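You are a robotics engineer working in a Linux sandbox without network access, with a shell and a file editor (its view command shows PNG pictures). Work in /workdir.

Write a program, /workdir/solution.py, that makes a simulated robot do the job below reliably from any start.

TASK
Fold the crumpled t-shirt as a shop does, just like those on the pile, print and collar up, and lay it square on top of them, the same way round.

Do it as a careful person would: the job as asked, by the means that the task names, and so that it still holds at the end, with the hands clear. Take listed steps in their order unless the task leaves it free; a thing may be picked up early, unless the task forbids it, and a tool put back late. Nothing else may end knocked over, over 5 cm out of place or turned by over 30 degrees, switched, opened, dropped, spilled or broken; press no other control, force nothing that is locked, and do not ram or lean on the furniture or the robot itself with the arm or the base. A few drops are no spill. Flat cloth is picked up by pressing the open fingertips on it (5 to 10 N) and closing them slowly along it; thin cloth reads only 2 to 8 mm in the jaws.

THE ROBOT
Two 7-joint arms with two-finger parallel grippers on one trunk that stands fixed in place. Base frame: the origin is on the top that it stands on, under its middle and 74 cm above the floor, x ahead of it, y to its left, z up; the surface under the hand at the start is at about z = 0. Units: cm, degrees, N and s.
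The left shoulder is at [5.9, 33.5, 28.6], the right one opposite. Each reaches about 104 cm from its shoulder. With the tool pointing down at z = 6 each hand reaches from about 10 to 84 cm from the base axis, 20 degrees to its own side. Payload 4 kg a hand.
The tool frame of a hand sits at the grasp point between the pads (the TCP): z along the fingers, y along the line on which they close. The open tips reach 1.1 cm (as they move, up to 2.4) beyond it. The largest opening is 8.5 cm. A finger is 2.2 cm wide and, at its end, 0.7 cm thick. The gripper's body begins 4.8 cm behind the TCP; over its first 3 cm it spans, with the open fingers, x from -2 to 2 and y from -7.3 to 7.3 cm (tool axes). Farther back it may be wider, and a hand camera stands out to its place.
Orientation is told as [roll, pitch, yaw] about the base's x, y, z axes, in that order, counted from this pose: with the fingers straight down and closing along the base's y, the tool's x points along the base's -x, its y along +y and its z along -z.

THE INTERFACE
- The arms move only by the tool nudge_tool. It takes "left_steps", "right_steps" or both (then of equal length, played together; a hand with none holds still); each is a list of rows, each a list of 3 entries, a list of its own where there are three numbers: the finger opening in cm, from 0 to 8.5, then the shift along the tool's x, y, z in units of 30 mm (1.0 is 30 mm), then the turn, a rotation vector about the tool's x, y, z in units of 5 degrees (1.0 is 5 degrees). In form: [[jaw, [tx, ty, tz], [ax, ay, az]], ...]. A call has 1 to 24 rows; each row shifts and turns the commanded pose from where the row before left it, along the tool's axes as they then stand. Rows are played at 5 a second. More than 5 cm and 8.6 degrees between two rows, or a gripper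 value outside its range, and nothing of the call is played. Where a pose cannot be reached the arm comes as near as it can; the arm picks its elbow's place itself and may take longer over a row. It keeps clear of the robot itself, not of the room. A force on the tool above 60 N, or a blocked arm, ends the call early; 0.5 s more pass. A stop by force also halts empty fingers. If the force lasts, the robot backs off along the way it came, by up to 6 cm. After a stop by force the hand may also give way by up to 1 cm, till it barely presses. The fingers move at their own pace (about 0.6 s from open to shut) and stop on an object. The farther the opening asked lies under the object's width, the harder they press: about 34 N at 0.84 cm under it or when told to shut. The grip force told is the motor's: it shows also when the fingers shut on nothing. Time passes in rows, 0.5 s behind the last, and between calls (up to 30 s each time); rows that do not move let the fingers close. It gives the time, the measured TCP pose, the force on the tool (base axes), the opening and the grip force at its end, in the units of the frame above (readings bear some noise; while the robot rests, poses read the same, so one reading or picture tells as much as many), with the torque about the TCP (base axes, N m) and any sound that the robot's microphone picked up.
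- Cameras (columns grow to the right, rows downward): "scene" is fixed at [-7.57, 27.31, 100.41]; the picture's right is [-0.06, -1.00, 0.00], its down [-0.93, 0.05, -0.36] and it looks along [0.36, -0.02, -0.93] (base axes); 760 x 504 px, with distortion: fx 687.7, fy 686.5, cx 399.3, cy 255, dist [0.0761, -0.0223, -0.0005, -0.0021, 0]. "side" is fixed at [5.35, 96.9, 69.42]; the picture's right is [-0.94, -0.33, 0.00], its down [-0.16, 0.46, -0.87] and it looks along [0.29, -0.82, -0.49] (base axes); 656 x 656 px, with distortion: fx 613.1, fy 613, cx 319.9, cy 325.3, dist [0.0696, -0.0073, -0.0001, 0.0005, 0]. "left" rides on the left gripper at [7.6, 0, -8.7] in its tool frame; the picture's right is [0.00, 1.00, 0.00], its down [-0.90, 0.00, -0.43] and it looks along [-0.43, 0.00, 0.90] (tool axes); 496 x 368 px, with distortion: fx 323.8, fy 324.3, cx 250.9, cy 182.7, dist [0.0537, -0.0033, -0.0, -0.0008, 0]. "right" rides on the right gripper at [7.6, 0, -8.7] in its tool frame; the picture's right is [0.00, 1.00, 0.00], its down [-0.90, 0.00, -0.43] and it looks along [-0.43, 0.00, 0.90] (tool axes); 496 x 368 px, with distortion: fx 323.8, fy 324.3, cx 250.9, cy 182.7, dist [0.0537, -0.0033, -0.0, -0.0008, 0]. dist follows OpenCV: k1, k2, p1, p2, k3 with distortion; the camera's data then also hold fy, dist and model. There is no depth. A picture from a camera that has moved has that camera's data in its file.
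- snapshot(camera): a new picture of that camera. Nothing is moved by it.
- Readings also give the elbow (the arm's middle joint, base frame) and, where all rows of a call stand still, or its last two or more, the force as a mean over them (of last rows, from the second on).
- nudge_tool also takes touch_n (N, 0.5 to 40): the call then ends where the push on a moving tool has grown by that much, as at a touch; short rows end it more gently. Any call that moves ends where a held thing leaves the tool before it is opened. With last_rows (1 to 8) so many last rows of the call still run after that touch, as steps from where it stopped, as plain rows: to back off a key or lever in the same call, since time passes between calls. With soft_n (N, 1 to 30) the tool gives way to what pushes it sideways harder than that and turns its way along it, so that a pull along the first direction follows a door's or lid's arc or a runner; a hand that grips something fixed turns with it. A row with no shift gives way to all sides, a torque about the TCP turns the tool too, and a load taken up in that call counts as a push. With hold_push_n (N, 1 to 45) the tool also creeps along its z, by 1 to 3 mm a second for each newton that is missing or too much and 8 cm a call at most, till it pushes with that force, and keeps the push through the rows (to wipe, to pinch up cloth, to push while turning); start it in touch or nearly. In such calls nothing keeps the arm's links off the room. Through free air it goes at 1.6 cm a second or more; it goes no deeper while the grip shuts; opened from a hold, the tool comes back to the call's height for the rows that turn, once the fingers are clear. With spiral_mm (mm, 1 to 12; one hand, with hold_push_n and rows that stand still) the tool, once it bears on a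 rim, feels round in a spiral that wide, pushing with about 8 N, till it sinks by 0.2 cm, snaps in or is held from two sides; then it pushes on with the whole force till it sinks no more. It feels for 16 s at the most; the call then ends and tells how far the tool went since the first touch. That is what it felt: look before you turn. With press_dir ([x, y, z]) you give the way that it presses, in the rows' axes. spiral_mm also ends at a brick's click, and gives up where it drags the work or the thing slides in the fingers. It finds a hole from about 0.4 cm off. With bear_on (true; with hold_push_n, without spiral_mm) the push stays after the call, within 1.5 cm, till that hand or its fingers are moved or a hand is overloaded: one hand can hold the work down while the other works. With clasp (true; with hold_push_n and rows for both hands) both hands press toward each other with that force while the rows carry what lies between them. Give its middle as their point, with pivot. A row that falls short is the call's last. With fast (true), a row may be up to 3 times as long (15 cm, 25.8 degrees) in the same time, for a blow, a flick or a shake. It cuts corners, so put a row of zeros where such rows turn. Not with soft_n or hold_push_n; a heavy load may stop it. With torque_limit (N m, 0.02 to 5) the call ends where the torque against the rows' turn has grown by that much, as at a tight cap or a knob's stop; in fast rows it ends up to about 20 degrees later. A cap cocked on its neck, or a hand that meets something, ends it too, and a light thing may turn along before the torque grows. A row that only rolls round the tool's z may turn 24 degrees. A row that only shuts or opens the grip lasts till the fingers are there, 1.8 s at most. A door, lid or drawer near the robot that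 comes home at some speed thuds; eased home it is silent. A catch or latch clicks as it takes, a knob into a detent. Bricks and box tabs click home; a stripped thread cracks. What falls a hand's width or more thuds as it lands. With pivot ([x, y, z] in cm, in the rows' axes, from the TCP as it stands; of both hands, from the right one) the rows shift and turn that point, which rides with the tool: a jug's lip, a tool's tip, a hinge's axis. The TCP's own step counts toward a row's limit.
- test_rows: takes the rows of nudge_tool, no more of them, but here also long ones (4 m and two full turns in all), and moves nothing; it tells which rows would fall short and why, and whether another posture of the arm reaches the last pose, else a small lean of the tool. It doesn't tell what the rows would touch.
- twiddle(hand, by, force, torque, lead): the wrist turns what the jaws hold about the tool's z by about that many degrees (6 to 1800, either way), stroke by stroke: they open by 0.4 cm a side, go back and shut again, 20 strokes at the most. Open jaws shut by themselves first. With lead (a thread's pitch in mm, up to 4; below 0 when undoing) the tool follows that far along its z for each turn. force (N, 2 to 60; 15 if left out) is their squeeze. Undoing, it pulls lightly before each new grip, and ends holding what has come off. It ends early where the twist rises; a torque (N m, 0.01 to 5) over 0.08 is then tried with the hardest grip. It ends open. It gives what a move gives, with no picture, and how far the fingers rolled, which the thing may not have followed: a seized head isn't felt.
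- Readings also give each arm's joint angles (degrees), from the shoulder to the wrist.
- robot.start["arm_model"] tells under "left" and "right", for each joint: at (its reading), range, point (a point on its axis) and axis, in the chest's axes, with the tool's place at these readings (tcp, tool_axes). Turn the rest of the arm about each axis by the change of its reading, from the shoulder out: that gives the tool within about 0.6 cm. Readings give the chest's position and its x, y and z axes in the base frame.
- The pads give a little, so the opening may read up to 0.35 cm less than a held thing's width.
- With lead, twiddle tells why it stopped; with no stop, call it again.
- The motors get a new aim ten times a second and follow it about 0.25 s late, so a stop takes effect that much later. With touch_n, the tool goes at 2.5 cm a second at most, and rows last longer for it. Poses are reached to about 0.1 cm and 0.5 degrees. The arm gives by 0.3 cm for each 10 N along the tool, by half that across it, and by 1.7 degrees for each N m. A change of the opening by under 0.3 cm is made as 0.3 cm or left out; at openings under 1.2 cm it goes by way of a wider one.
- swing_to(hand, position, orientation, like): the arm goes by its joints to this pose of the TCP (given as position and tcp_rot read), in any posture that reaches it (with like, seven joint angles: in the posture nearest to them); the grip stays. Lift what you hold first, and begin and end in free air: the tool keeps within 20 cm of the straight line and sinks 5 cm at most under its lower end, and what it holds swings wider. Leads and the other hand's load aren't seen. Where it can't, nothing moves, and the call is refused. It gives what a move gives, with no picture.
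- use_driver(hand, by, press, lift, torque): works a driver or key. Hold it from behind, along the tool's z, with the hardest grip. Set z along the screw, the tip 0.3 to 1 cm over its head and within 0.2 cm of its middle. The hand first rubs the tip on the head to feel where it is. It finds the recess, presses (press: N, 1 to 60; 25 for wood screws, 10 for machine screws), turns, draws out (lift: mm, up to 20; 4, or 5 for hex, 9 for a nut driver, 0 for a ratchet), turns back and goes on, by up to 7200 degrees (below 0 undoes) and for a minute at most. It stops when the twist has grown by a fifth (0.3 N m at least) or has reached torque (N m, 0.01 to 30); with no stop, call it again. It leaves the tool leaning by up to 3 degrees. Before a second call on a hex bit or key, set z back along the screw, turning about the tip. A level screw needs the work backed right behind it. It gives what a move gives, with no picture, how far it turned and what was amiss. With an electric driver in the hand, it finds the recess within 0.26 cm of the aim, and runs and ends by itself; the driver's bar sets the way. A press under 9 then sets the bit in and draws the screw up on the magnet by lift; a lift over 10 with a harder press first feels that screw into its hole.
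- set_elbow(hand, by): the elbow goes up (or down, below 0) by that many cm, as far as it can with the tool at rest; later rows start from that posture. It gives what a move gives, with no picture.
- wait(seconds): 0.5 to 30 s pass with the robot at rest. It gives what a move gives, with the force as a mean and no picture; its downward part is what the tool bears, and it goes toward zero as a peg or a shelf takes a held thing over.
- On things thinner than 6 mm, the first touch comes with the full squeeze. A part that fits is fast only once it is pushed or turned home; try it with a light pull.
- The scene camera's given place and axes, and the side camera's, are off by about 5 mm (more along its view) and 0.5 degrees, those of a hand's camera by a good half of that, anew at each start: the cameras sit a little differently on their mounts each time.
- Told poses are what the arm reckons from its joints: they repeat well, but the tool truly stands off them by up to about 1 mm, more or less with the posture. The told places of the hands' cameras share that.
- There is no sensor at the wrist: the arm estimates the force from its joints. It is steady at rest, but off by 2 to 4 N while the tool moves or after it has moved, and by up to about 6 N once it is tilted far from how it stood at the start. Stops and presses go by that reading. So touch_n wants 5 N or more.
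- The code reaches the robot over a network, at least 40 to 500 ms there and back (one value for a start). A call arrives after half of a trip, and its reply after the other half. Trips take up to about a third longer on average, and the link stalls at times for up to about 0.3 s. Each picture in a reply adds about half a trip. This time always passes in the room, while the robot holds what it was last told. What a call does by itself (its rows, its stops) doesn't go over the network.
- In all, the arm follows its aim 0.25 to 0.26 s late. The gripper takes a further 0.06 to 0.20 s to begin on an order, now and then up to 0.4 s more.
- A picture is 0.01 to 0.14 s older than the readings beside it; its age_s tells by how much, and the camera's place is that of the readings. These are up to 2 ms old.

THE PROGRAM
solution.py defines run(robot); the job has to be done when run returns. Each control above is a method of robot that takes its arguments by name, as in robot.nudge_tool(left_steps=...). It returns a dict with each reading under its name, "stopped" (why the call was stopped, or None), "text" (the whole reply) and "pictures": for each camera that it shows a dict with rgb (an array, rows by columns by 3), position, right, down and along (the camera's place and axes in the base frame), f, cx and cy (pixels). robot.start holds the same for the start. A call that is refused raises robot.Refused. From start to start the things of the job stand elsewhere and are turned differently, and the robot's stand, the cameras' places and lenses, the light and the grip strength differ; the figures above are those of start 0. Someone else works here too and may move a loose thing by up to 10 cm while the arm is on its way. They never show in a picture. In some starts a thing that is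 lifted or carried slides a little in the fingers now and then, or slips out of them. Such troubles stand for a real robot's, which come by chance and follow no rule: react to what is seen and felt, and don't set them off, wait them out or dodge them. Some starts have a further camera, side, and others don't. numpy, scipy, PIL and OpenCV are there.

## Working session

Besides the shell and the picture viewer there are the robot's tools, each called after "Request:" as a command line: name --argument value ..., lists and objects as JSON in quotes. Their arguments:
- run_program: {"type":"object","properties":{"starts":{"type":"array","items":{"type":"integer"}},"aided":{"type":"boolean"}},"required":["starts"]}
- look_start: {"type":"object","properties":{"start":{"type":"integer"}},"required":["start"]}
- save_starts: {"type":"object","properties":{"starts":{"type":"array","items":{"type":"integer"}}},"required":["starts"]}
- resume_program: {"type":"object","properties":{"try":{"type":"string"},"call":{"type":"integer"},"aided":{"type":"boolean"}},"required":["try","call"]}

Start 0 reads:
t: 0.0
left_position: [45.24, 59.26, 32.78]
left_tcp_rot: [0.0, 0.0, 0.0]
left_force: [0.0, 0.0, 0.0]
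left_ft_torque: [0.0, 0.0, 0.0]
left_finger_gap: 8.53
left_finger_force: 0.0
left_joint angles: [-12.8, 23.8, 33.6, 75.5, -13.0, 84.4, -134.6]
left_elbow: [22.79, 37.49, 66.89]
right_position: [37.53, 2.93, 34.32]
right_tcp_rot: [0.0, 0.0, 0.0]
right_force: [0.0, 0.0, 0.0]
right_ft_torque: [0.0, 0.0, 0.0]
right_finger_gap: 8.53
right_finger_force: 0.1
right_joint angles: [49.5, 22.9, 1.5, 70.8, -0.6, 86.2, 131.9]
right_elbow: [17.1, -20.9, 67.32]
chest position: [-0.0, -0.02, 28.58]
chest axes: [[1.0, 0.0, 0.0], [0.0, 1.0, 0.0], [0.0, 0.0, 1.0]]
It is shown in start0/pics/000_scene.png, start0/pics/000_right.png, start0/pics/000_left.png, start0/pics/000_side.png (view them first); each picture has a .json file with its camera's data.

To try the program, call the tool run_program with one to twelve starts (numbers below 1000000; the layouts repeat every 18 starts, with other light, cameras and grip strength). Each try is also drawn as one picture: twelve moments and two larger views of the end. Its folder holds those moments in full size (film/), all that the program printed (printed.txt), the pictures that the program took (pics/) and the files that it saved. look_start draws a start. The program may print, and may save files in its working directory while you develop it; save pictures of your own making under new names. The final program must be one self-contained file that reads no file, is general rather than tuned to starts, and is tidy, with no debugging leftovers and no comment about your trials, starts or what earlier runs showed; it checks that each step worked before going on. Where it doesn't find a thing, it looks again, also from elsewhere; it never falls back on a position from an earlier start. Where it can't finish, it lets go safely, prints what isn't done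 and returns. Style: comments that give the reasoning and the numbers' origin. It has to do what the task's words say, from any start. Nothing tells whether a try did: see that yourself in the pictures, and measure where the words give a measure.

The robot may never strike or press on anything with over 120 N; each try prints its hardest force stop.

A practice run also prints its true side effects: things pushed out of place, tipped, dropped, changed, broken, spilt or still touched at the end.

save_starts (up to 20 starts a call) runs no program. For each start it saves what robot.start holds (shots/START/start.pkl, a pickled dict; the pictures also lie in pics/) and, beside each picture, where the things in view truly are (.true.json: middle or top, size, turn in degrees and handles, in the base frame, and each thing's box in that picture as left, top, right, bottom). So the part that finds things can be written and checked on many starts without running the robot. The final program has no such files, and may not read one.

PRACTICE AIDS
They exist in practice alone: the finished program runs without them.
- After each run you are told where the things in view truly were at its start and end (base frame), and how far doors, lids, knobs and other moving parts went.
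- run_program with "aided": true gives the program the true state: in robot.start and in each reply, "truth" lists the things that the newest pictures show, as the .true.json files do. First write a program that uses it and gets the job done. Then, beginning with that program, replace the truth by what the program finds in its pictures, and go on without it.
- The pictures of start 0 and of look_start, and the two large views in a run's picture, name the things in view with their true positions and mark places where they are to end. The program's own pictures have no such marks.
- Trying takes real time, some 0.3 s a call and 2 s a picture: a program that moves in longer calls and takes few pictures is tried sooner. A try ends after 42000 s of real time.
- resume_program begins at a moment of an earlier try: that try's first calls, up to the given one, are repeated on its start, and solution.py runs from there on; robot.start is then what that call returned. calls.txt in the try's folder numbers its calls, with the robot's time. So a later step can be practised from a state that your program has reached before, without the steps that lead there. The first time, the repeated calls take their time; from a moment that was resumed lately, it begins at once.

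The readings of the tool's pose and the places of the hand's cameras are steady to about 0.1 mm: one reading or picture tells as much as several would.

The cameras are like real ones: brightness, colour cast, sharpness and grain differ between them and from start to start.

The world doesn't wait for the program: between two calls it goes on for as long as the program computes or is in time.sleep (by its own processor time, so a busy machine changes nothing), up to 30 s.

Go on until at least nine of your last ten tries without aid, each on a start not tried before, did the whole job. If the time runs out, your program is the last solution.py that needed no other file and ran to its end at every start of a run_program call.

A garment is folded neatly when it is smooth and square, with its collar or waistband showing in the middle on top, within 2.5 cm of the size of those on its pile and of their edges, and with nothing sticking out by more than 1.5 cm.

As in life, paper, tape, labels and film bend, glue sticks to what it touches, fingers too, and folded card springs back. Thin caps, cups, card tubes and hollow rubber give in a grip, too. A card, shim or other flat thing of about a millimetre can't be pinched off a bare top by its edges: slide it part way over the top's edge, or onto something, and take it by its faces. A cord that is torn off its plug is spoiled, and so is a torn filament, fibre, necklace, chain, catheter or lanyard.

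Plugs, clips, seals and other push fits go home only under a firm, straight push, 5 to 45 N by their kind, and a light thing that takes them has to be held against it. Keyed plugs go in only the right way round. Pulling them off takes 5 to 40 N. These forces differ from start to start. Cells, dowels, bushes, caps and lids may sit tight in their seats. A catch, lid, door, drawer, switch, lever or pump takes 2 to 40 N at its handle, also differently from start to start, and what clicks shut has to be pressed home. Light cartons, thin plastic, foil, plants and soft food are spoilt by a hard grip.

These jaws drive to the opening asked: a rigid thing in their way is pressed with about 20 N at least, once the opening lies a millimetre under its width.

```bash
cd /workdir && ls -laR . | head -50 && cat start0/pics/*.json && nproc && free -g && python3 -c "import cv2, numpy, scipy; print(cv2.__version__, numpy.__version__, scipy.__version__)"; pip list 2>/dev/null
```

```text
.:
total 16
drwxr-xr-x  4 agent agent 4096 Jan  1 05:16 .
drwxr-xr-x 22 root  root  4096 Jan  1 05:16 ..
drwxr-xr-x  2 agent agent 4096 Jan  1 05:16 pics
drwxr-xr-x  3 agent agent 4096 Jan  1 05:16 start0

./pics:
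total 8
drwxr-xr-x 2 agent agent 4096 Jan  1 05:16 .
drwxr-xr-x 4 agent agent 4096 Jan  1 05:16 ..

./start0:
total 12
drwxr-xr-x 3 agent agent 4096 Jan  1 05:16 .
drwxr-xr-x 4 agent agent 4096 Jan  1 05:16 ..
drwxr-xr-x 2 agent agent 4096 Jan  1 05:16 pics

./start0/pics:
total 1592
drwxr-xr-x 2 agent agent   4096 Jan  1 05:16 .
drwxr-xr-x 3 agent agent   4096 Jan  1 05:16 ..
-rw-r--r-- 1 agent agent    268 Jan  1  1970 000_left.json
-rw-r--r-- 1 agent agent 262532 Jan  1  1970 000_left.png
-rw-r--r-- 1 agent agent    267 Jan  1  1970 000_right.json
-rw-r--r-- 1 agent agent 237882 Jan  1  1970 000_right.png
-rw-r--r-- 1 agent agent    276 Jan  1  1970 000_scene.json
-rw-r--r-- 1 agent agent 514528 Jan  1  1970 000_scene.png
-rw-r--r-- 1 agent agent    272 Jan  1  1970 000_side.json
-rw-r--r-- 1 agent agent 579661 Jan  1  1970 000_side.png
{"position": [37.62, 59.29, 41.35], "right": [0.002, 1.0, 0.0016], "down": [0.9025, -0.0025, 0.4305], "along": [0.4305, 0.0007, -0.9025], "f": 323.8, "cx": 250.9, "cy": 182.7, "fy": 324.3, "dist": [0.0537, -0.0033, -0.0, -0.0008, 0], "model": "radial", "age_s": 0.069}{"position": [29.97, 2.87, 42.87], "right": [0.0013, 1.0, 0.0016], "down": [0.9027, -0.002, 0.4301], "along": [0.4301, 0.0008, -0.9027], "f": 323.8, "cx": 250.9, "cy": 182.7, "fy": 324.3, "dist": [0.0537, -0.0033, -0.0, -0.0008, 0], "model": "radial", "age_s": 0.067}{"position": [-7.57, 27.31, 100.41], "right": [-0.0569, -0.9984, 0.0], "down": [-0.932, 0.0531, -0.3584], "along": [0.3579, -0.0204, -0.9336], "f": 687.7, "cx": 399.3, "cy": 255.0, "fy": 686.5, "dist": [0.0761, -0.0223, -0.0005, -0.0021, 0], "model": "radial", "age_s": 0.068}{"position": [5.35, 96.9, 69.42], "right": [-0.9444, -0.3287, 0.0], "down": [-0.1608, 0.462, -0.8722], "along": [0.2867, -0.8237, -0.4892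], "f": 613.1, "cx": 319.9, "cy": 325.3, "fy": 613.0, "dist": [0.0696, -0.0073, -0.0001, 0.0005, 0], "model": "radial", "age_s": 0.084}2
               total        used        free      shared  buff/cache   available
Mem:               3           0           3           0           0           3
Swap:              0           0           0
4.12.0 2.3.5 1.16.1
```

View /workdir/start0/pics/000_scene.png

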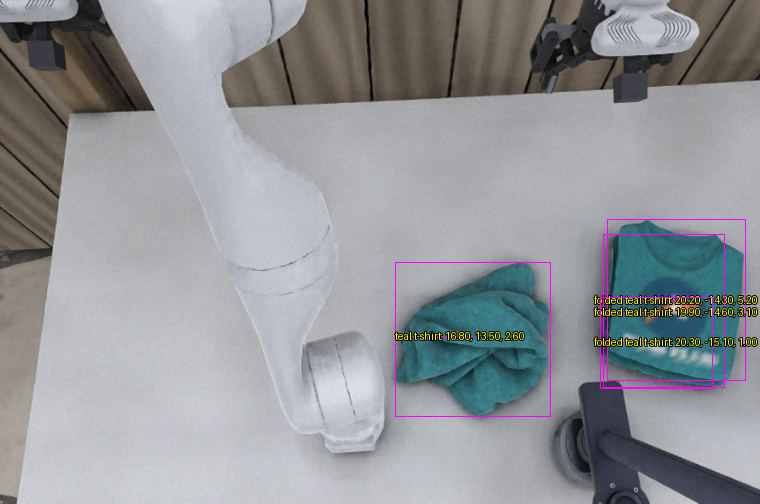

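View /workdir/start0/pics/000_side.png

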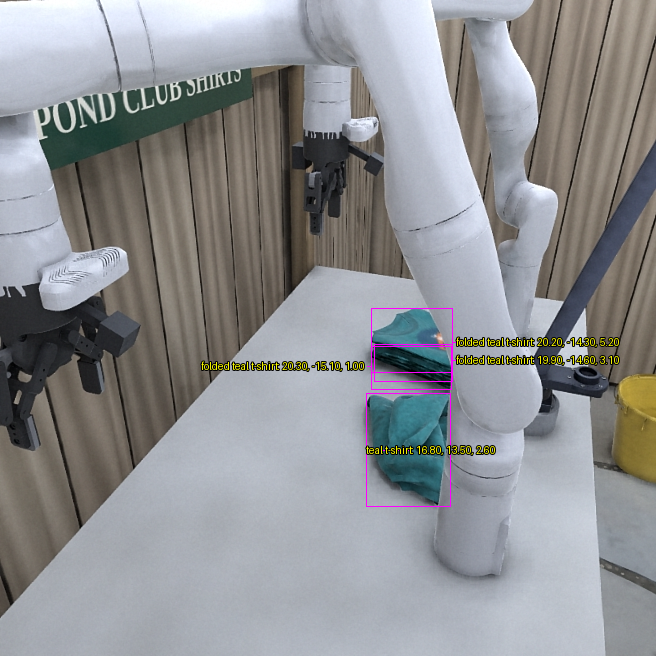

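View /workdir/start0/pics/000_left.png

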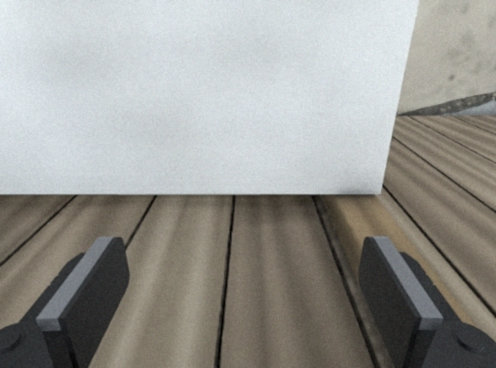

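View /workdir/start0/pics/000_right.png

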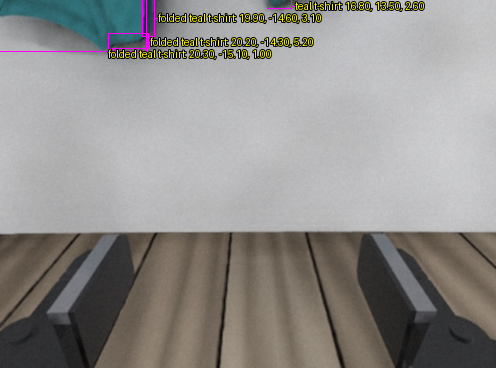

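Request:
save_starts --starts '[0,1,2,3,4,5,6,7,8,9,10,11,12,13,14,15,16,17]'

```text
shots/0: start.pkl, pics/000_scene.true.json, pics/000_right.true.json, pics/000_left.true.json, pics/000_side.true.json
shots/1: start.pkl, pics/000_scene.true.json, pics/000_right.true.json, pics/000_left.true.json, pics/000_side.true.json
shots/2: start.pkl, pics/000_scene.true.json, pics/000_right.true.json, pics/000_left.true.json, pics/000_side.true.json
shots/3: start.pkl, pics/000_scene.true.json, pics/000_right.true.json, pics/000_left.true.json, pics/000_side.true.json
shots/4: start.pkl, pics/000_scene.true.json, pics/000_right.true.json, pics/000_left.true.json, pics/000_side.true.json
shots/5: start.pkl, pics/000_scene.true.json, pics/000_right.true.json, pics/000_left.true.json, pics/000_side.true.json
shots/6: start.pkl, pics/000_scene.true.json, pics/000_right.true.json, pics/000_left.true.json, pics/000_side.true.json
shots/7: start.pkl, pics/000_scene.true.json, pics/000_right.true.json, pics/000_left.true.json, pics/000_side.true.json
shots/8: start.pkl, pics/000_scene.true.json, pics/000_right.true.json, pics/000_left.true.json, pics/000_side.true.json
shots/9: start.pkl, pics/000_scene.true.json, pics/000_right.true.json, pics/000_left.true.json, pics/000_side.true.json
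shots/10: start.pkl, pics/000_scene.true.json, pics/000_right.true.json, pics/000_left.true.json, pics/000_side.true.json
shots/11: start.pkl, pics/000_scene.true.json, pics/000_right.true.json, pics/000_left.true.json, pics/000_side.true.json
shots/12: start.pkl, pics/000_scene.true.json, pics/000_right.true.json, pics/000_left.true.json, pics/000_side.true.json
shots/13: start.pkl, pics/000_scene.true.json, pics/000_right.true.json, pics/000_left.true.json, pics/000_side.true.json
shots/14: start.pkl, pics/000_scene.true.json, pics/000_right.true.json, pics/000_left.true.json, pics/000_side.true.json
shots/15: start.pkl, pics/000_scene.true.json, pics/000_right.true.json, pics/000_left.true.json, pics/000_side.true.json
shots/16: start.pkl, pics/000_scene.true.json, pics/000_right.true.json, pics/000_left.true.json, pics/000_side.true.json
shots/17: start.pkl, pics/000_scene.true.json, pics/000_right.true.json, pics/000_left.true.json, pics/000_side.true.json
```

```bash
cd /workdir && ls -R shots/0 && cat shots/0/pics/000_scene.true.json && python3 -c "
import pickle
d=pickle.load(open('shots/0/start.pkl','rb'))
for k,v in d.items():
    if k=='pictures':
        for c,p in v.items(): print(c,{a:(b.shape if a=='rgb' else b) for a,b in p.items()})
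    else: print(k,':',v)
"
```

```text
shots/0:
pics
start.pkl

shots/0/pics:
000_left.json
000_left.png
000_left.true.json
000_right.json
000_right.png
000_right.true.json
000_scene.json
000_scene.png
000_scene.true.json
000_side.json
000_side.png
000_side.true.json
{"time_s": 0.0, "things": [{"name": "teal t-shirt", "centre": [16.8, 13.5, 2.6], "corners": [[18.6, 24.8, 0.8], [5.3, 15.5, 0.5], [11.7, 4.8, 3.1], [27.9, 5.9, 0.7]], "top_z": 7.3, "own_corners": [[18.7, 13.1, 0.1], [14.5, 18.3, 0.1], [11.8, 21.6, 0.5], [24.4, 7.2, 0.1]], "lies_open": 0.24, "neck": [15.2, 24.9, 0.1], "box": [395, 262, 550, 416]}, {"name": "folded teal t-shirt", "centre": [20.2, -14.3, 5.2], "size": [18.9, 22.9, 2.1], "yaw": -108.0, "tilt": 0, "foot_top_z": [4.2, 6.2], "box": [607, 219, 745, 380]}, {"name": "folded teal t-shirt", "centre": [19.9, -14.6, 3.1], "size": [18.9, 22.9, 2.1], "yaw": -107.0, "tilt": 0, "foot_top_z": [1.8, 4.3], "box": [603, 234, 724, 387]}, {"name": "folded teal t-shirt", "centre": [20.3, -15.1, 1.0], "size": [18.9, 22.9, 2.1], "yaw": -109.0, "tilt": 0, "foot_top_z": [-0.2, 2.2], "box": [600, 297, 712, 388]}]}stopped : None
text : t: 0.0
left_position: [45.24, 59.26, 32.78]
left_tcp_rot: [0.0, 0.0, 0.0]
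left_force: [0.0, 0.0, 0.0]
left_ft_torque: [0.0, 0.0, 0.0]
left_finger_gap: 8.53
left_finger_force: 0.0
left_joint angles: [-12.8, 23.8, 33.6, 75.5, -13.0, 84.4, -134.6]
left_elbow: [22.79, 37.49, 66.89]
right_position: [37.53, 2.93, 34.32]
right_tcp_rot: [0.0, 0.0, 0.0]
right_force: [0.0, 0.0, 0.0]
right_ft_torque: [0.0, 0.0, 0.0]
right_finger_gap: 8.53
right_finger_force: 0.1
right_joint angles: [49.5, 22.9, 1.5, 70.8, -0.6, 86.2, 131.9]
right_elbow: [17.1, -20.9, 67.32]
chest position: [-0.0, -0.02, 28.58]
chest axes: [[1.0, 0.0, 0.0], [0.0, 1.0, 0.0], [0.0, 0.0, 1.0]]
t : 0.0
left_position : [45.24, 59.26, 32.78]
left_tcp_rot : [0.0, 0.0, 0.0]
left_force : [0.0, 0.0, 0.0]
left_ft_torque : [0.0, 0.0, 0.0]
left_finger_gap : 8.53
left_finger_force : 0.0
left_joint angles : [-12.8, 23.8, 33.6, 75.5, -13.0, 84.4, -134.6]
left_elbow : [22.79, 37.49, 66.89]
right_position : [37.53, 2.93, 34.32]
right_tcp_rot : [0.0, 0.0, 0.0]
right_force : [0.0, 0.0, 0.0]
right_ft_torque : [0.0, 0.0, 0.0]
right_finger_gap : 8.53
right_finger_force : 0.1
right_joint angles : [49.5, 22.9, 1.5, 70.8, -0.6, 86.2, 131.9]
right_elbow : [17.1, -20.9, 67.32]
chest position : [-0.0, -0.02, 28.58]
chest axes : [[1.0, 0.0, 0.0], [0.0, 1.0, 0.0], [0.0, 0.0, 1.0]]
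scene {'position': array([ -7.57,  27.31, 100.41]), 'right': array([-0.0569, -0.9984,  0.    ]), 'down': array([-0.932 ,  0.0531, -0.3584]), 'along': array([ 0.3579, -0.0204, -0.9336]), 'f': 687.7, 'cx': 399.3, 'cy': 255.0, 'fy': 686.5, 'dist': array([ 0.0761, -0.0223, -0.0005, -0.0021,  0.    ]), 'model': 'radial', 'age_s': 0.068, 'rgb': (504, 760, 3)}
right {'position': array([29.97,  2.87, 42.87]), 'right': array([0.0013, 1.    , 0.0016]), 'down': array([ 0.9027, -0.002 ,  0.4301]), 'along': array([ 4.301e-01,  8.000e-04, -9.027e-01]), 'f': 323.8, 'cx': 250.9, 'cy': 182.7, 'fy': 324.3, 'dist': array([ 0.0537, -0.0033, -0.    , -0.0008,  0.    ]), 'model': 'radial', 'age_s': 0.067, 'rgb': (368, 496, 3)}
left {'position': array([37.62, 59.29, 41.35]), 'right': array([0.002 , 1.    , 0.0016]), 'down': array([ 0.9025, -0.0025,  0.4305]), 'along': array([ 4.305e-01,  7.000e-04, -9.025e-01]), 'f': 323.8, 'cx': 250.9, 'cy': 182.7, 'fy': 324.3, 'dist': array([ 0.0537, -0.0033, -0.    , -0.0008,  0.    ]), 'model': 'radial', 'age_s': 0.069, 'rgb': (368, 496, 3)}
side {'position': array([ 5.35, 96.9 , 69.42]), 'right': array([-0.9444, -0.3287,  0.    ]), 'down': array([-0.1608,  0.462 , -0.8722]), 'along': array([ 0.2867, -0.8237, -0.4892]), 'f': 613.1, 'cx': 319.9, 'cy': 325.3, 'fy': 613.0, 'dist': array([ 0.0696, -0.0073, -0.0001,  0.0005,  0.    ]), 'model': 'radial', 'age_s': 0.084, 'rgb': (656, 656, 3)}
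arm_model : {'left': {'at': [-12.8, 23.83, 33.57, 75.53, -12.98, 84.37, -134.61], 'range': [[-175.0, 175.0], [-126.0, 126.0], [-175.0, 175.0], [2.0, 145.0], [-175.0, 175.0], [-117.0, 117.0], [-175.0, 175.0]], 'point': [[6.0, 33.0, -12.83], [5.88, 33.52, 0.0], [14.03, 36.03, 19.25], [22.75, 37.47, 38.35], [37.76, 51.78, 36.18], [45.19, 59.26, 35.15], [45.21, 59.26, 18.4]], 'axis': [[0.0, 0.0, -1.0], [-0.2216, 0.9751, 0.0], [0.394, 0.0895, 0.9147], [-0.6778, 0.7005, 0.2234], [0.6995, 0.708, -0.0974], [-0.7113, 0.7028, -0.0001], [0.0006, 0.0004, -1.0]], 'slides': [False, False, False, False, False, False, False], 'tcp': [45.22, 59.26, 4.2], 'tool_axes': [[-1.0, 0.0008, -0.0006], [0.0008, 1.0, 0.0004], [0.0006, 0.0004, -1.0]]}, 'right': {'at': [49.55, 22.93, 1.54, 70.84, -0.6, 86.21, 131.91], 'range': [[-175.0, 175.0], [-126.0, 126.0], [-175.0, 175.0], [2.0, 145.0], [-175.0, 175.0], [-117.0, 117.0], [-175.0, 175.0]], 'point': [[6.0, -33.0, -12.83], [6.41, -33.35, 0.0], [12.21, -27.53, 19.38], [17.05, -20.86, 38.75], [30.47, -4.96, 37.38], [37.52, 2.92, 36.68], [37.51, 2.93, 19.94]], 'axis': [[0.0, 0.0, 1.0], [-0.7609, 0.6488, 0.0], [-0.2527, -0.2964, -0.921], [-0.7446, 0.6674, -0.0105], [-0.6666, -0.7426, 0.0655], [-0.7442, 0.668, -0.0001], [-0.0004, -0.0003, 1.0]], 'slides': [False, False, False, False, False, False, False], 'tcp': [37.52, 2.94, 5.73], 'tool_axes': [[-1.0, 0.0, -0.0004], [0.0, 1.0, 0.0003], [0.0004, 0.0003, -1.0]]}}
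```

```bash
cd /workdir && mkdir -p view && python3 -c "
import pickle,cv2,numpy as np
ims=[]
for i in range(18):
    d=pickle.load(open(f'shots/{i}/start.pkl','rb'))
    p=d['pictures']
    print(i,{c:(v['rgb'].shape,v['position'],v['along'],v['f']) for c,v in p.items() if c in('scene','side')},d['left_position'],d['right_position'])
    im=cv2.resize(p['scene']['rgb'][:,:,::-1],(640,424))
    cv2.putText(im,str(i),(5,25),0,1,(0,0,255),2)
    ims.append(im)
for k in range(2):
    cv2.imwrite(f'view/m{k}.png',np.vstack([np.hstack(ims[9*k+3*r:9*k+3*r+3]) for r in range(3)]))
"
```

```text
0 {'scene': ((504, 760, 3), array([ -7.57,  27.31, 100.41]), array([ 0.3579, -0.0204, -0.9336]), 687.7), 'side': ((656, 656, 3), array([ 5.35, 96.9 , 69.42]), array([ 0.2867, -0.8237, -0.4892]), 613.1)} [45.24, 59.26, 32.78] [37.53, 2.93, 34.32]
1 {'scene': ((504, 760, 3), array([ 5.32, -3.39, 96.61]), array([ 0.253 , -0.1947, -0.9477]), 433.1), 'side': ((656, 656, 3), array([ 98.54, -48.48, 110.5 ]), array([-0.6597,  0.224 , -0.7173]), 885.3)} [45.08, -8.88, 25.9] [43.73, -48.54, 34.31]
2 {'scene': ((504, 760, 3), array([ 25.49, -40.3 , 103.08]), array([ 0.0085,  0.3394, -0.9406]), 687.7), 'side': ((656, 656, 3), array([-69.45, -54.87,  83.79]), array([ 0.8074,  0.2809, -0.5189]), 885.3)} [54.03, -5.39, 28.59] [36.14, -52.71, 33.1]
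3 {'scene': ((504, 760, 3), array([ 8.8 , 22.54, 95.47]), array([ 0.1053, -0.3806, -0.9187]), 687.7), 'side': ((656, 656, 3), array([ -0.27, 118.39, 122.54]), array([ 0.1257, -0.7604, -0.6371]), 885.3)} [37.79, 26.15, 35.96] [44.24, -12.52, 28.87]
4 {'scene': ((504, 760, 3), array([  6.85, -27.64, 100.46]), array([ 0.1594,  0.0968, -0.9825]), 614.5), 'side': ((656, 656, 3), array([-109.36,  -34.29,  109.53]), array([ 0.8288,  0.1046, -0.5498]), 885.3)} [36.79, -7.49, 35.51] [43.37, -46.76, 31.33]
5 {'scene': ((504, 760, 3), array([-4.35, 15.5 , 97.56]), array([ 0.2973, -0.2208, -0.9289]), 687.7), 'side': ((656, 656, 3), array([-43.79,  55.24,  59.86]), array([ 0.7955, -0.4222, -0.4347]), 575.7)} [44.77, 51.51, 27.88] [37.61, 1.14, 34.5]
6 {'scene': ((504, 760, 3), array([16.03,  6.87, 99.23]), array([ 0.1963, -0.2314, -0.9528]), 407.3), 'side': ((656, 656, 3), array([-55.04, -72.95,  95.29]), array([ 0.685 ,  0.4555, -0.5686]), 817.4)} [54.31, 1.58, 30.28] [52.16, -48.62, 26.61]
7 {'scene': ((504, 760, 3), array([-0.77, 24.68, 96.87]), array([ 0.32  , -0.0778, -0.9442]), 687.7), 'side': ((656, 656, 3), array([ 16.74, 102.06, 102.15]), array([ 0.0653, -0.7332, -0.6768]), 885.3)} [41.82, 46.77, 31.26] [37.52, 2.4, 33.61]
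8 {'scene': ((504, 760, 3), array([ 34.45, -16.47, 102.75]), array([-0.3161,  0.0869, -0.9447]), 687.7), 'side': ((656, 656, 3), array([ 89.8 , -64.65, 107.21]), array([-0.5545,  0.4368, -0.7084]), 885.3)} [45.54, -6.36, 36.51] [41.42, -47.05, 32.5]
9 {'scene': ((504, 760, 3), array([  8.43, -35.77,  98.36]), array([ 0.3231,  0.2565, -0.911 ]), 607.0), 'side': ((656, 656, 3), array([-58.78, -41.01, 100.2 ]), array([ 0.7459,  0.1755, -0.6425]), 885.3)} [45.51, -6.56, 36.52] [43.66, -49.48, 34.27]
10 {'scene': ((504, 760, 3), array([ 12.96, -29.87, 107.4 ]), array([ 0.1057,  0.2722, -0.9564]), 687.7), 'side': ((656, 656, 3), array([ 79.45, -78.34,  72.81]), array([-0.5696,  0.594 , -0.5681]), 759.2)} [45.96, -1.34, 36.51] [41.85, -65.03, 31.91]
11 {'scene': ((504, 760, 3), array([ 50.69, -14.74, 102.74]), array([-0.3371, -0.1707, -0.9258]), 687.7), 'side': ((656, 656, 3), array([ 89.81, -58.05,  68.04]), array([-0.745 ,  0.4318, -0.5085]), 705.8)} [45.94, -1.99, 36.49] [43.46, -54.55, 29.75]
12 {'scene': ((504, 760, 3), array([10.91, 29.96, 95.12]), array([ 0.2023, -0.373 , -0.9055]), 673.8), 'side': ((656, 656, 3), array([-43.82,  82.48,  77.71]), array([ 0.5884, -0.6538, -0.4757]), 885.3)} [47.12, 27.12, 29.66] [44.85, -10.23, 26.83]
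13 {'scene': ((504, 760, 3), array([ 25.65,  -3.27, 137.32]), array([-0.0565, -0.2231, -0.9731]), 687.7), 'side': ((656, 656, 3), array([-40.74, -35.15,  61.76]), array([ 0.8458,  0.1622, -0.5082]), 587.8)} [45.15, -8.76, 31.28] [40.06, -55.37, 31.21]
14 {'scene': ((504, 760, 3), array([ 30.7 ,   1.78, 141.22]), array([-0.1271,  0.2104, -0.9693]), 687.7), 'side': ((656, 656, 3), array([74.06, 45.03, 86.85]), array([-0.6534, -0.1877, -0.7334]), 567.4)} [41.27, 62.95, 32.53] [37.57, 1.97, 35.91]
15 {'scene': ((504, 760, 3), array([ 14.46, -31.84, 104.33]), array([ 0.0876,  0.2665, -0.9599]), 687.7), 'side': ((656, 656, 3), array([-58.46, -41.74, 107.17]), array([ 0.7283,  0.1278, -0.6733]), 829.8)} [45.6, -6.13, 36.44] [39.99, -61.57, 35.57]
16 {'scene': ((504, 760, 3), array([  1.97, -22.02, 106.65]), array([ 0.1899,  0.2272, -0.9552]), 687.7), 'side': ((656, 656, 3), array([109.54, -49.1 , 112.54]), array([-0.7079,  0.1703, -0.6854]), 885.3)} [45.77, -4.47, 36.51] [43.22, -61.48, 29.57]
17 {'scene': ((504, 760, 3), array([-4.62, 33.43, 95.78]), array([ 0.4091, -0.1977, -0.8908]), 638.5), 'side': ((656, 656, 3), array([12.49, 87.74, 67.57]), array([ 0.1613, -0.8514, -0.4991]), 752.8)} [38.8, 49.22, 32.95] [37.51, 3.08, 35.71]
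```

View /workdir/view/m0.png

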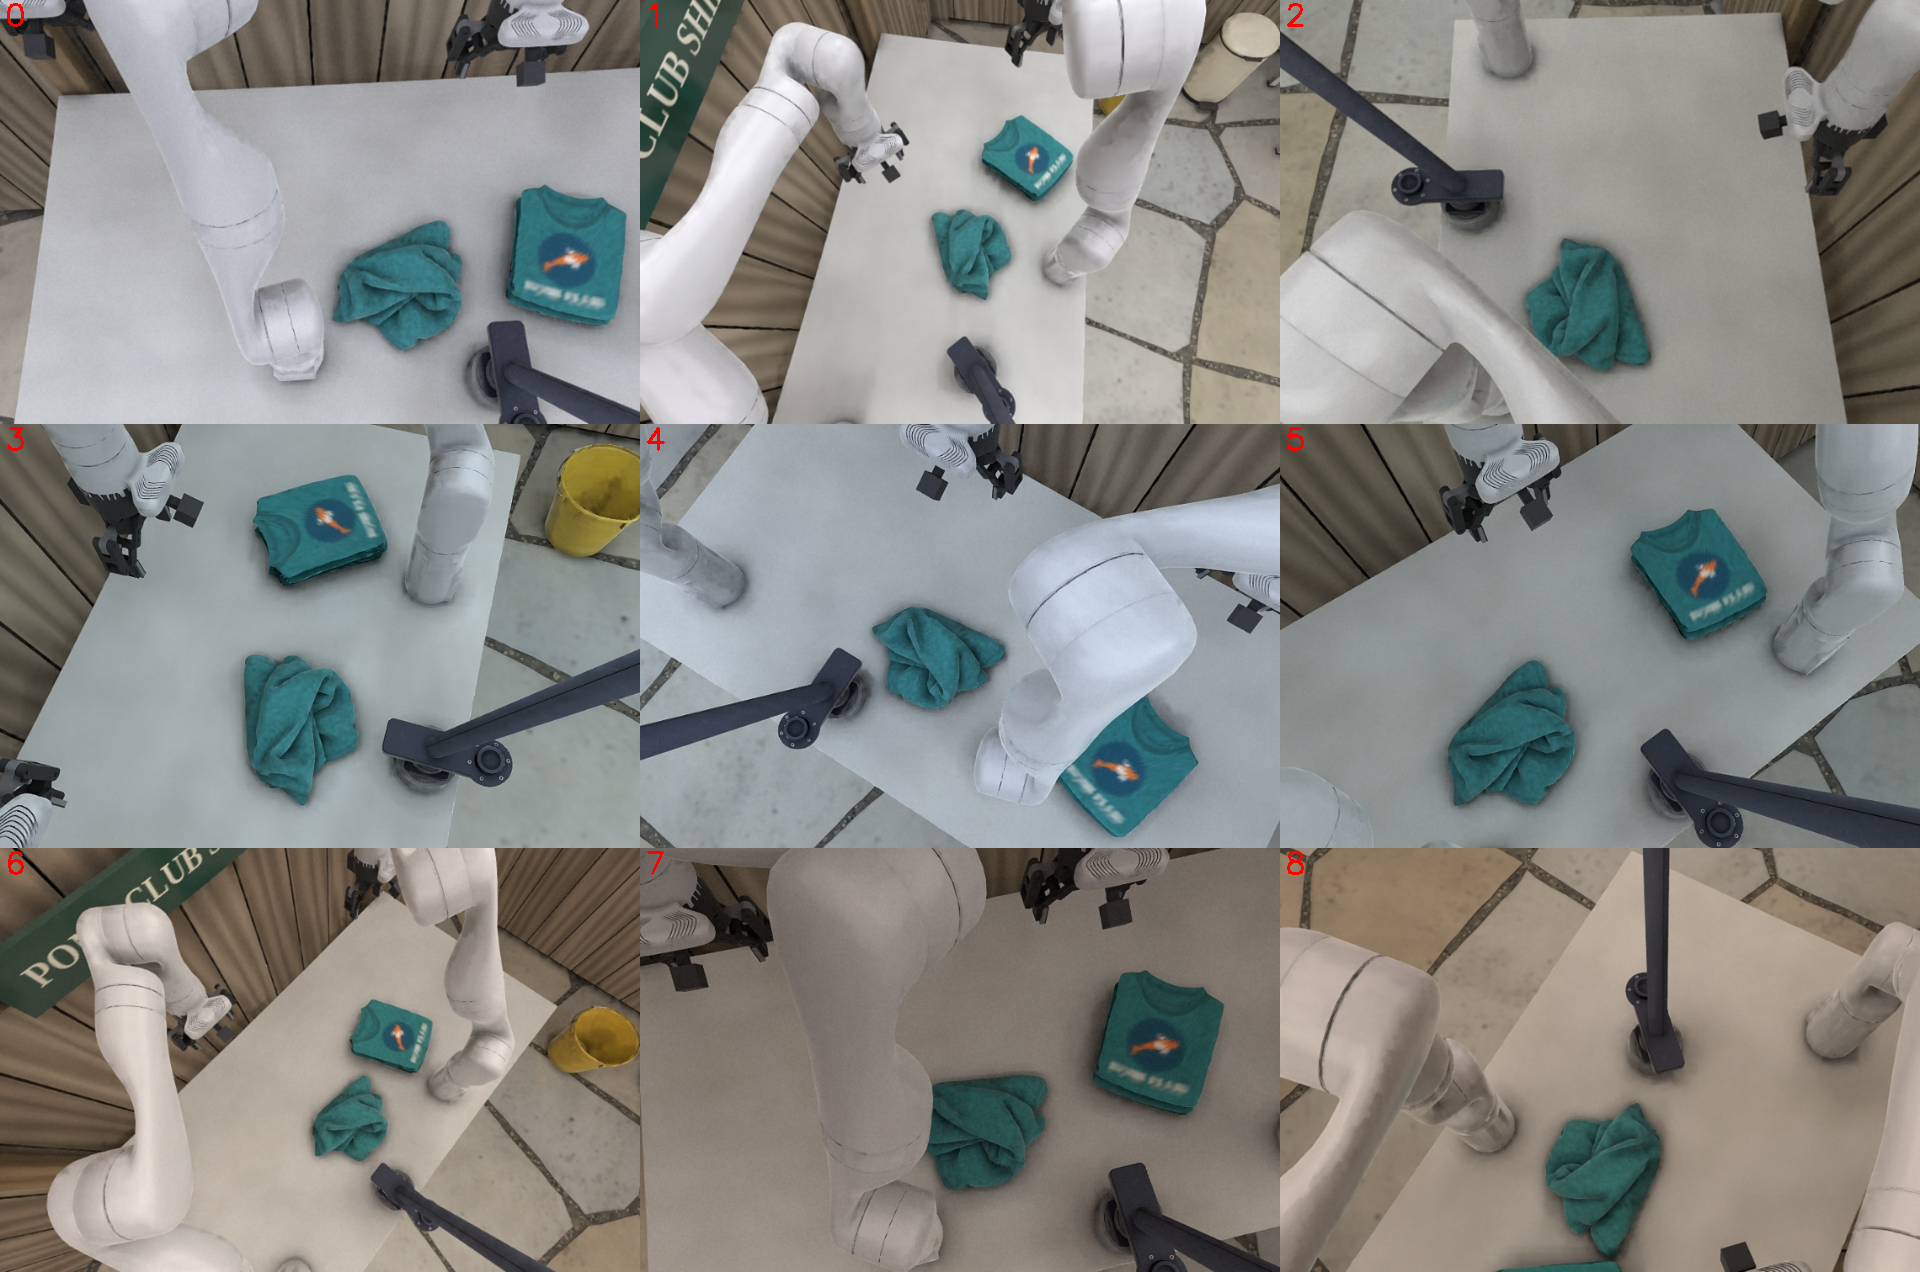

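View /workdir/view/m1.png

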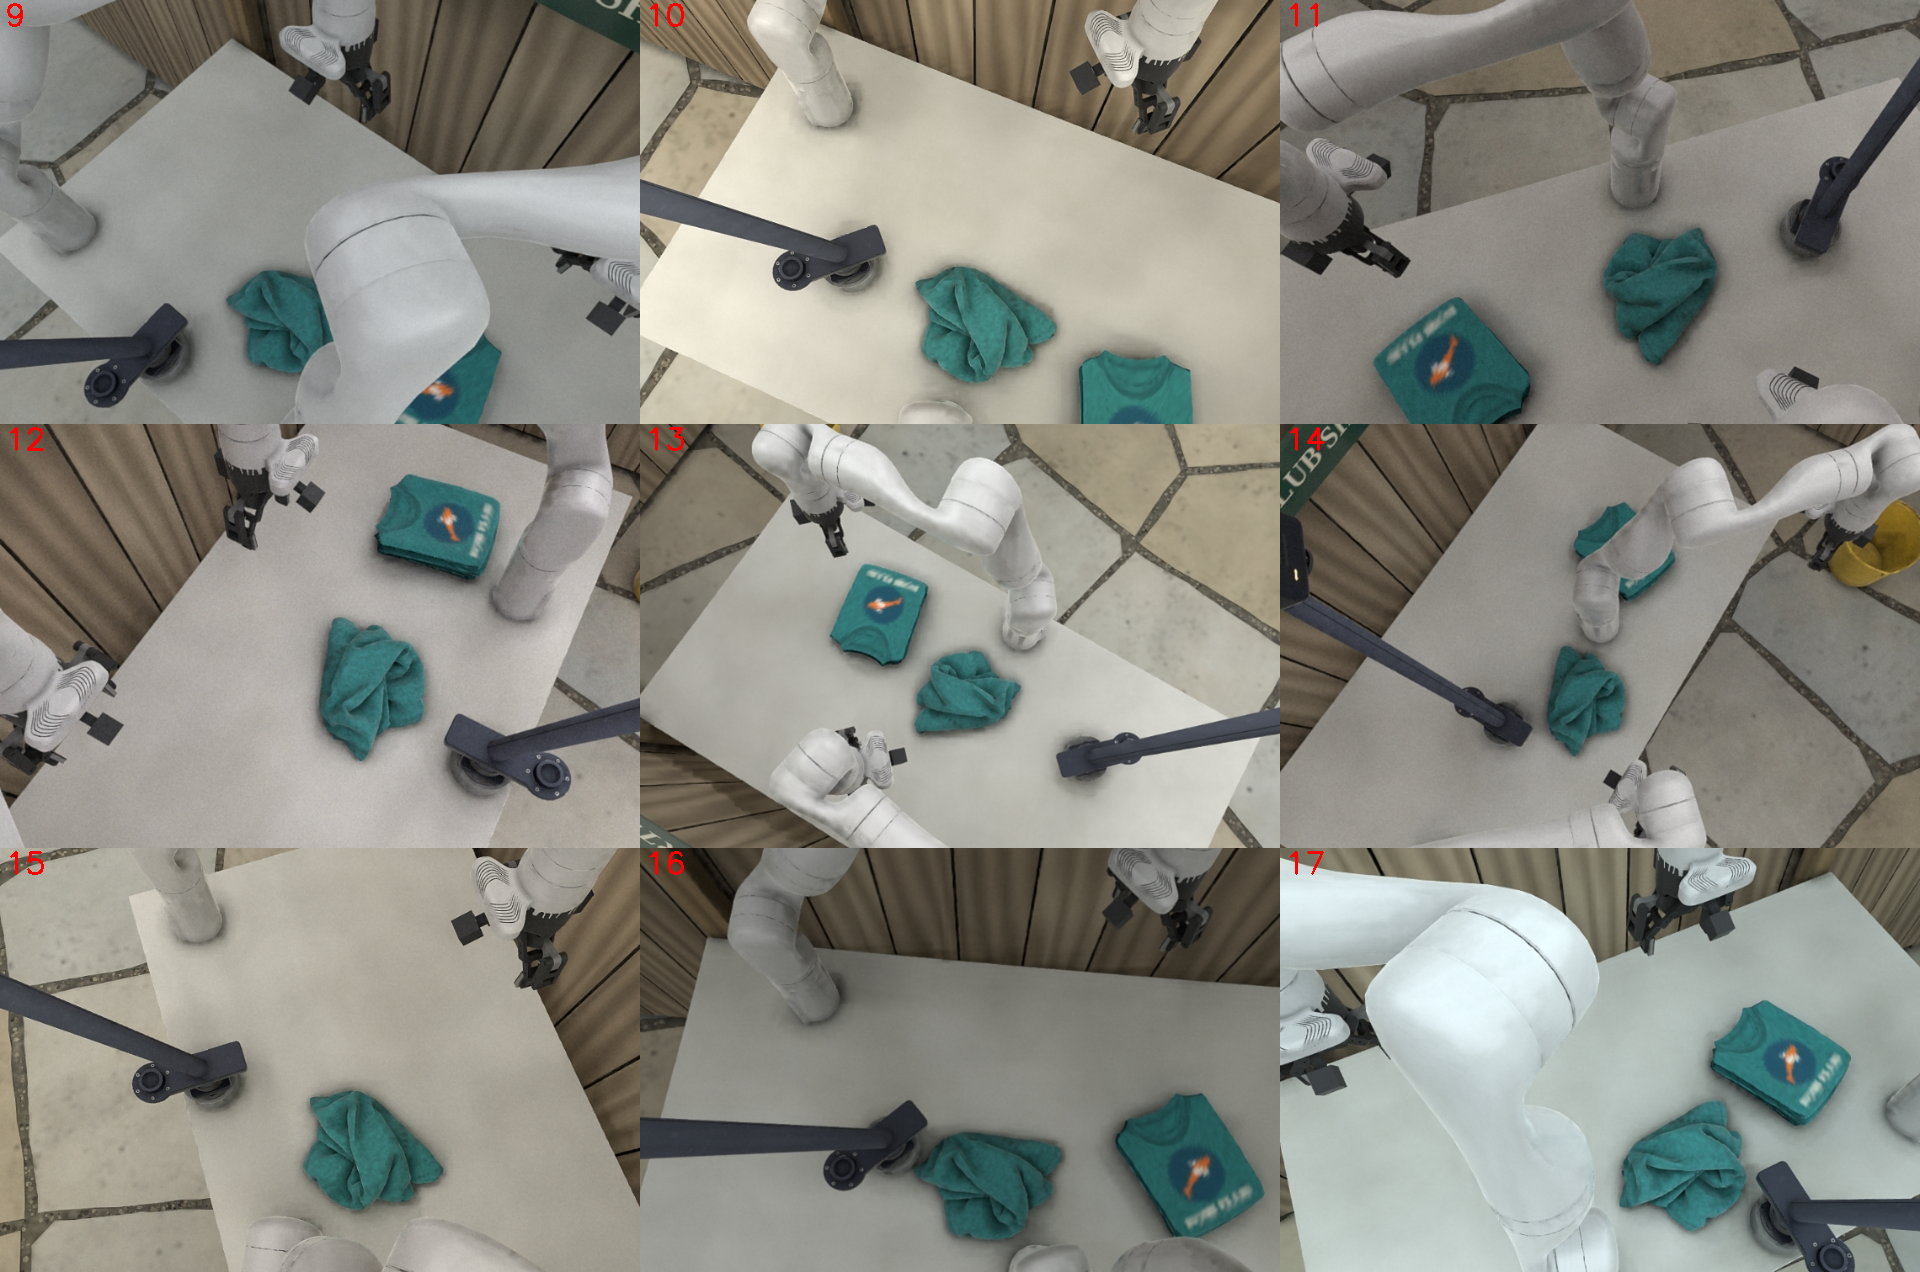

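```bash
cd /workdir && python3 -c "
import json,glob
for i in range(18):
    seen={}
    for f in sorted(glob.glob(f'shots/{i}/pics/*.true.json')):
        for t in json.load(open(f))['things']:
            seen[(t['name'],tuple(t.get('centre',t.get('top',[]))))]=t
    print('---',i)
    for t in seen.values():
        t.pop('box',None)
        if 'folded' in t['name']: print('  ',t['name'],t['centre'],t['size'],t['yaw'],t['foot_top_z'])
        elif 'shirt' in t['name']: print('  ',t['name'],t['centre'],t['top_z'],t['lies_open'])
        else: print('  ',t)
"
```

```text
--- 0
   teal t-shirt [16.8, 13.5, 2.6] 7.3 0.24
   folded teal t-shirt [20.2, -14.3, 5.2] [18.9, 22.9, 2.1] -108.0 [4.2, 6.2]
   folded teal t-shirt [19.9, -14.6, 3.1] [18.9, 22.9, 2.1] -107.0 [1.8, 4.3]
   folded teal t-shirt [20.3, -15.1, 1.0] [18.9, 22.9, 2.1] -109.0 [-0.2, 2.2]
--- 1
   teal t-shirt [24.6, -16.5, 2.6] 7.3 0.24
   folded teal t-shirt [35.6, -44.8, 5.2] [18.9, 22.9, 2.1] -79.0 [4.2, 6.2]
   folded teal t-shirt [35.1, -44.7, 3.1] [18.9, 22.9, 2.1] -77.0 [1.8, 4.3]
   folded teal t-shirt [35.8, -45.2, 1.0] [18.9, 22.9, 2.1] -80.0 [-0.2, 2.2]
--- 2
   teal t-shirt [21.7, -20.6, 2.6] 7.3 0.24
   folded teal t-shirt [15.6, -53.4, 5.2] [18.9, 22.9, 2.1] -93.0 [4.2, 6.2]
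   folded teal t-shirt [15.5, -53.6, 3.1] [18.9, 22.9, 2.1] -92.0 [1.8, 4.3]
   folded teal t-shirt [16.0, -54.4, 1.0] [18.9, 22.9, 2.1] -94.0 [-0.2, 2.2]
--- 3
   teal t-shirt [22.8, -1.2, 2.6] 7.3 0.24
   folded teal t-shirt [28.6, -36.4, 5.2] [18.9, 22.9, 2.1] -56.0 [4.2, 6.2]
   folded teal t-shirt [28.4, -36.9, 3.1] [18.9, 22.9, 2.1] -55.0 [1.8, 4.3]
   folded teal t-shirt [29.2, -37.0, 1.0] [18.9, 22.9, 2.1] -57.0 [-0.2, 2.2]
--- 4
   teal t-shirt [16.1, -12.0, 2.6] 7.3 0.24
   folded teal t-shirt [17.6, -52.3, 5.2] [18.9, 22.9, 2.1] -105.0 [4.2, 6.2]
   folded teal t-shirt [17.4, -52.7, 3.1] [18.9, 22.9, 2.1] -104.0 [1.8, 4.3]
   folded teal t-shirt [17.8, -53.2, 1.0] [18.9, 22.9, 2.1] -107.0 [-0.2, 2.2]
--- 5
   teal t-shirt [22.6, 16.6, 2.6] 7.3 0.24
   folded teal t-shirt [28.1, -26.5, 5.2] [18.9, 22.9, 2.1] -98.0 [4.2, 6.2]
   folded teal t-shirt [27.9, -27.1, 3.1] [18.9, 22.9, 2.1] -97.0 [1.8, 4.3]
   folded teal t-shirt [28.4, -27.9, 1.0] [18.9, 22.9, 2.1] -100.0 [-0.2, 2.2]
--- 6
   teal t-shirt [20.4, -7.0, 2.6] 7.3 0.24
   folded teal t-shirt [27.6, -33.4, 5.2] [18.9, 22.9, 2.1] -70.0 [4.2, 6.2]
   folded teal t-shirt [27.5, -33.6, 3.1] [18.9, 22.9, 2.1] -69.0 [1.8, 4.3]
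   folded teal t-shirt [28.3, -33.7, 1.0] [18.9, 22.9, 2.1] -72.0 [-0.2, 2.2]
--- 7
   teal t-shirt [20.5, 18.7, 2.6] 7.3 0.24
   folded teal t-shirt [27.6, -14.1, 5.2] [18.9, 22.9, 2.1] -124.0 [4.2, 6.2]
   folded teal t-shirt [27.3, -13.6, 3.1] [18.9, 22.9, 2.1] -122.0 [1.8, 4.3]
   folded teal t-shirt [27.5, -14.4, 1.0] [18.9, 22.9, 2.1] -125.0 [-0.2, 2.2]
--- 8
   teal t-shirt [20.0, -15.1, 2.6] 7.3 0.24
   folded teal t-shirt [40.9, -27.6, 5.2] [18.9, 22.9, 2.1] -15.0 [4.2, 6.2]
   folded teal t-shirt [41.1, -28.1, 3.1] [18.9, 22.9, 2.1] -14.0 [1.8, 4.3]
   folded teal t-shirt [41.9, -27.7, 1.0] [18.9, 22.9, 2.1] -17.0 [-0.2, 2.2]
--- 9
   teal t-shirt [20.5, -14.9, 2.6] 7.3 0.24
   folded teal t-shirt [27.3, -41.9, 5.2] [18.9, 22.9, 2.1] -76.0 [4.2, 6.2]
   folded teal t-shirt [27.2, -41.6, 3.1] [18.9, 22.9, 2.1] -75.0 [1.8, 4.3]
   folded teal t-shirt [28.0, -41.8, 1.0] [18.9, 22.9, 2.1] -78.0 [-0.2, 2.2]
--- 10
   teal t-shirt [18.5, -18.8, 2.6] 7.3 0.24
   folded teal t-shirt [36.2, -43.2, 5.2] [18.9, 22.9, 2.1] -26.0 [4.2, 6.2]
   folded teal t-shirt [36.2, -43.3, 3.1] [18.9, 22.9, 2.1] -25.0 [1.8, 4.3]
   folded teal t-shirt [36.9, -42.8, 1.0] [18.9, 22.9, 2.1] -28.0 [-0.2, 2.2]
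--- 11
   teal t-shirt [22.5, -19.8, 2.6] 7.3 0.24
   folded teal t-shirt [51.9, -43.3, 5.2] [18.9, 22.9, 2.1] -22.0 [4.2, 6.2]
   folded teal t-shirt [52.1, -43.7, 3.1] [18.9, 22.9, 2.1] -21.0 [1.8, 4.3]
   folded teal t-shirt [52.7, -43.1, 1.0] [18.9, 22.9, 2.1] -24.0 [-0.2, 2.2]
--- 12
   teal t-shirt [23.5, -4.0, 2.6] 7.3 0.24
   folded teal t-shirt [26.2, -38.7, 5.2] [18.9, 22.9, 2.1] -81.0 [4.2, 6.2]
   folded teal t-shirt [26.2, -38.2, 3.1] [18.9, 22.9, 2.1] -80.0 [1.8, 4.3]
   folded teal t-shirt [26.9, -38.7, 1.0] [18.9, 22.9, 2.1] -83.0 [-0.2, 2.2]
--- 13
   teal t-shirt [23.8, -21.1, 2.6] 7.3 0.24
   folded teal t-shirt [38.2, -44.5, 5.2] [18.9, 22.9, 2.1] -34.0 [4.2, 6.2]
   folded teal t-shirt [37.8, -44.2, 3.1] [18.9, 22.9, 2.1] -33.0 [1.8, 4.3]
   folded teal t-shirt [38.7, -43.9, 1.0] [18.9, 22.9, 2.1] -36.0 [-0.2, 2.2]
--- 14
   teal t-shirt [11.9, 15.0, 2.6] 7.3 0.24
--- 15
   teal t-shirt [22.7, -21.2, 2.6] 7.3 0.24
   folded teal t-shirt [15.6, -59.5, 5.2] [18.9, 22.9, 2.1] -108.0 [4.2, 6.2]
   folded teal t-shirt [15.3, -59.7, 3.1] [18.9, 22.9, 2.1] -107.0 [1.8, 4.3]
   folded teal t-shirt [15.7, -60.2, 1.0] [18.9, 22.9, 2.1] -110.0 [-0.2, 2.2]
--- 16
   teal t-shirt [10.3, -16.1, 2.6] 7.3 0.24
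   folded teal t-shirt [38.2, -35.4, 5.2] [18.9, 22.9, 2.1] -12.0 [4.2, 6.2]
   folded teal t-shirt [38.4, -35.9, 3.1] [18.9, 22.9, 2.1] -11.0 [1.8, 4.3]
   folded teal t-shirt [39.1, -35.4, 1.0] [18.9, 22.9, 2.1] -14.0 [-0.2, 2.2]
--- 17
   teal t-shirt [15.7, 9.0, 2.6] 7.3 0.24
   folded teal t-shirt [25.5, -15.4, 5.2] [18.9, 22.9, 2.1] -65.0 [4.2, 6.2]
   folded teal t-shirt [25.4, -15.9, 3.1] [18.9, 22.9, 2.1] -64.0 [1.8, 4.3]
   folded teal t-shirt [26.2, -16.1, 1.0] [18.9, 22.9, 2.1] -67.0 [-0.2, 2.2]
```

```bash
cd /workdir && cat > geo.py <<'EOF'
import pickle,cv2,numpy as np
def project(cam,P):
    d=np.asarray(P,float)-cam['position']
    z=d@cam['along']; x=(d@cam['right'])/z; y=(d@cam['down'])/z
    k1,k2,p1,p2,k3=cam.get('dist',[0]*5)
    r2=np.minimum(x*x+y*y,4)
    g=1+k1*r2+k2*r2*r2+k3*r2**3
    u=x*g+2*p1*x*y+p2*(r2+2*x*x); v=y*g+p1*(r2+2*y*y)+2*p2*x*y
    bad=(z<1)|(x*x+y*y>1.6)
    return np.stack([np.where(bad,-1e4,cam['cx']+cam['f']*u),np.where(bad,-1e4,cam['cy']+cam.get('fy',cam['f'])*v)],-1)
def ortho(cam,x0=-30,x1=90,y0=-100,y1=100,s=3,z=0):
    xs=x1-(np.arange(int((x1-x0)*s))+.5)/s; ys=y1-(np.arange(int((y1-y0)*s))+.5)/s
    X,Y=np.meshgrid(xs,ys,indexing='ij')
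    uv=project(cam,np.stack([X,Y,np.full_like(X,z)],-1)).astype(np.float32)
    return cv2.remap(cam['rgb'],uv[...,0],uv[...,1],cv2.INTER_LINEAR)
EOF
python3 -c "
from geo import *
ims=[];sd=[]
for i in range(18):
    d=pickle.load(open(f'shots/{i}/start.pkl','rb'))
    p=d['pictures']
    out=None
    for c in ['side','left','right','scene']:
        o=ortho(p[c])
        if out is None: out=o
        else:
            m=o.sum(2)>0
            if c in('left','right'):
                pp=dict(p[c]); r=pp['rgb'].copy(); r[230:,:135]=0; r[230:,355:]=0; pp['rgb']=r; o=ortho(pp); m=o.sum(2)>0
            out[m]=o[m]
    im=out[:,:,::-1].copy()
    for x in range(-20,90,20): cv2.line(im,(0,(90-x)*3),(600,(90-x)*3),(0,0,255) if x==0 else (150,90,90),1)
    for y in range(-80,100,20): cv2.line(im,((100-y)*3,0),((100-y)*3,360),(0,0,255) if y==0 else (150,90,90),1)
    cv2.putText(im,str(i),(5,25),0,1,(0,0,255),2)
    ims.append(im)
    s=cv2.resize(p['side']['rgb'][:,:,::-1],(330,330)); cv2.putText(s,str(i),(5,25),0,1,(0,0,255),2); sd.append(s)
for k in range(2):
    cv2.imwrite(f'view/o{k}.png',np.vstack([np.hstack(ims[9*k+3*r:9*k+3*r+3]) for r in range(3)]))
cv2.imwrite(f'view/sd.png',np.vstack([np.hstack(sd[6*r:6*r+6]) for r in range(3)]))
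"
```

```text
(no output)
```

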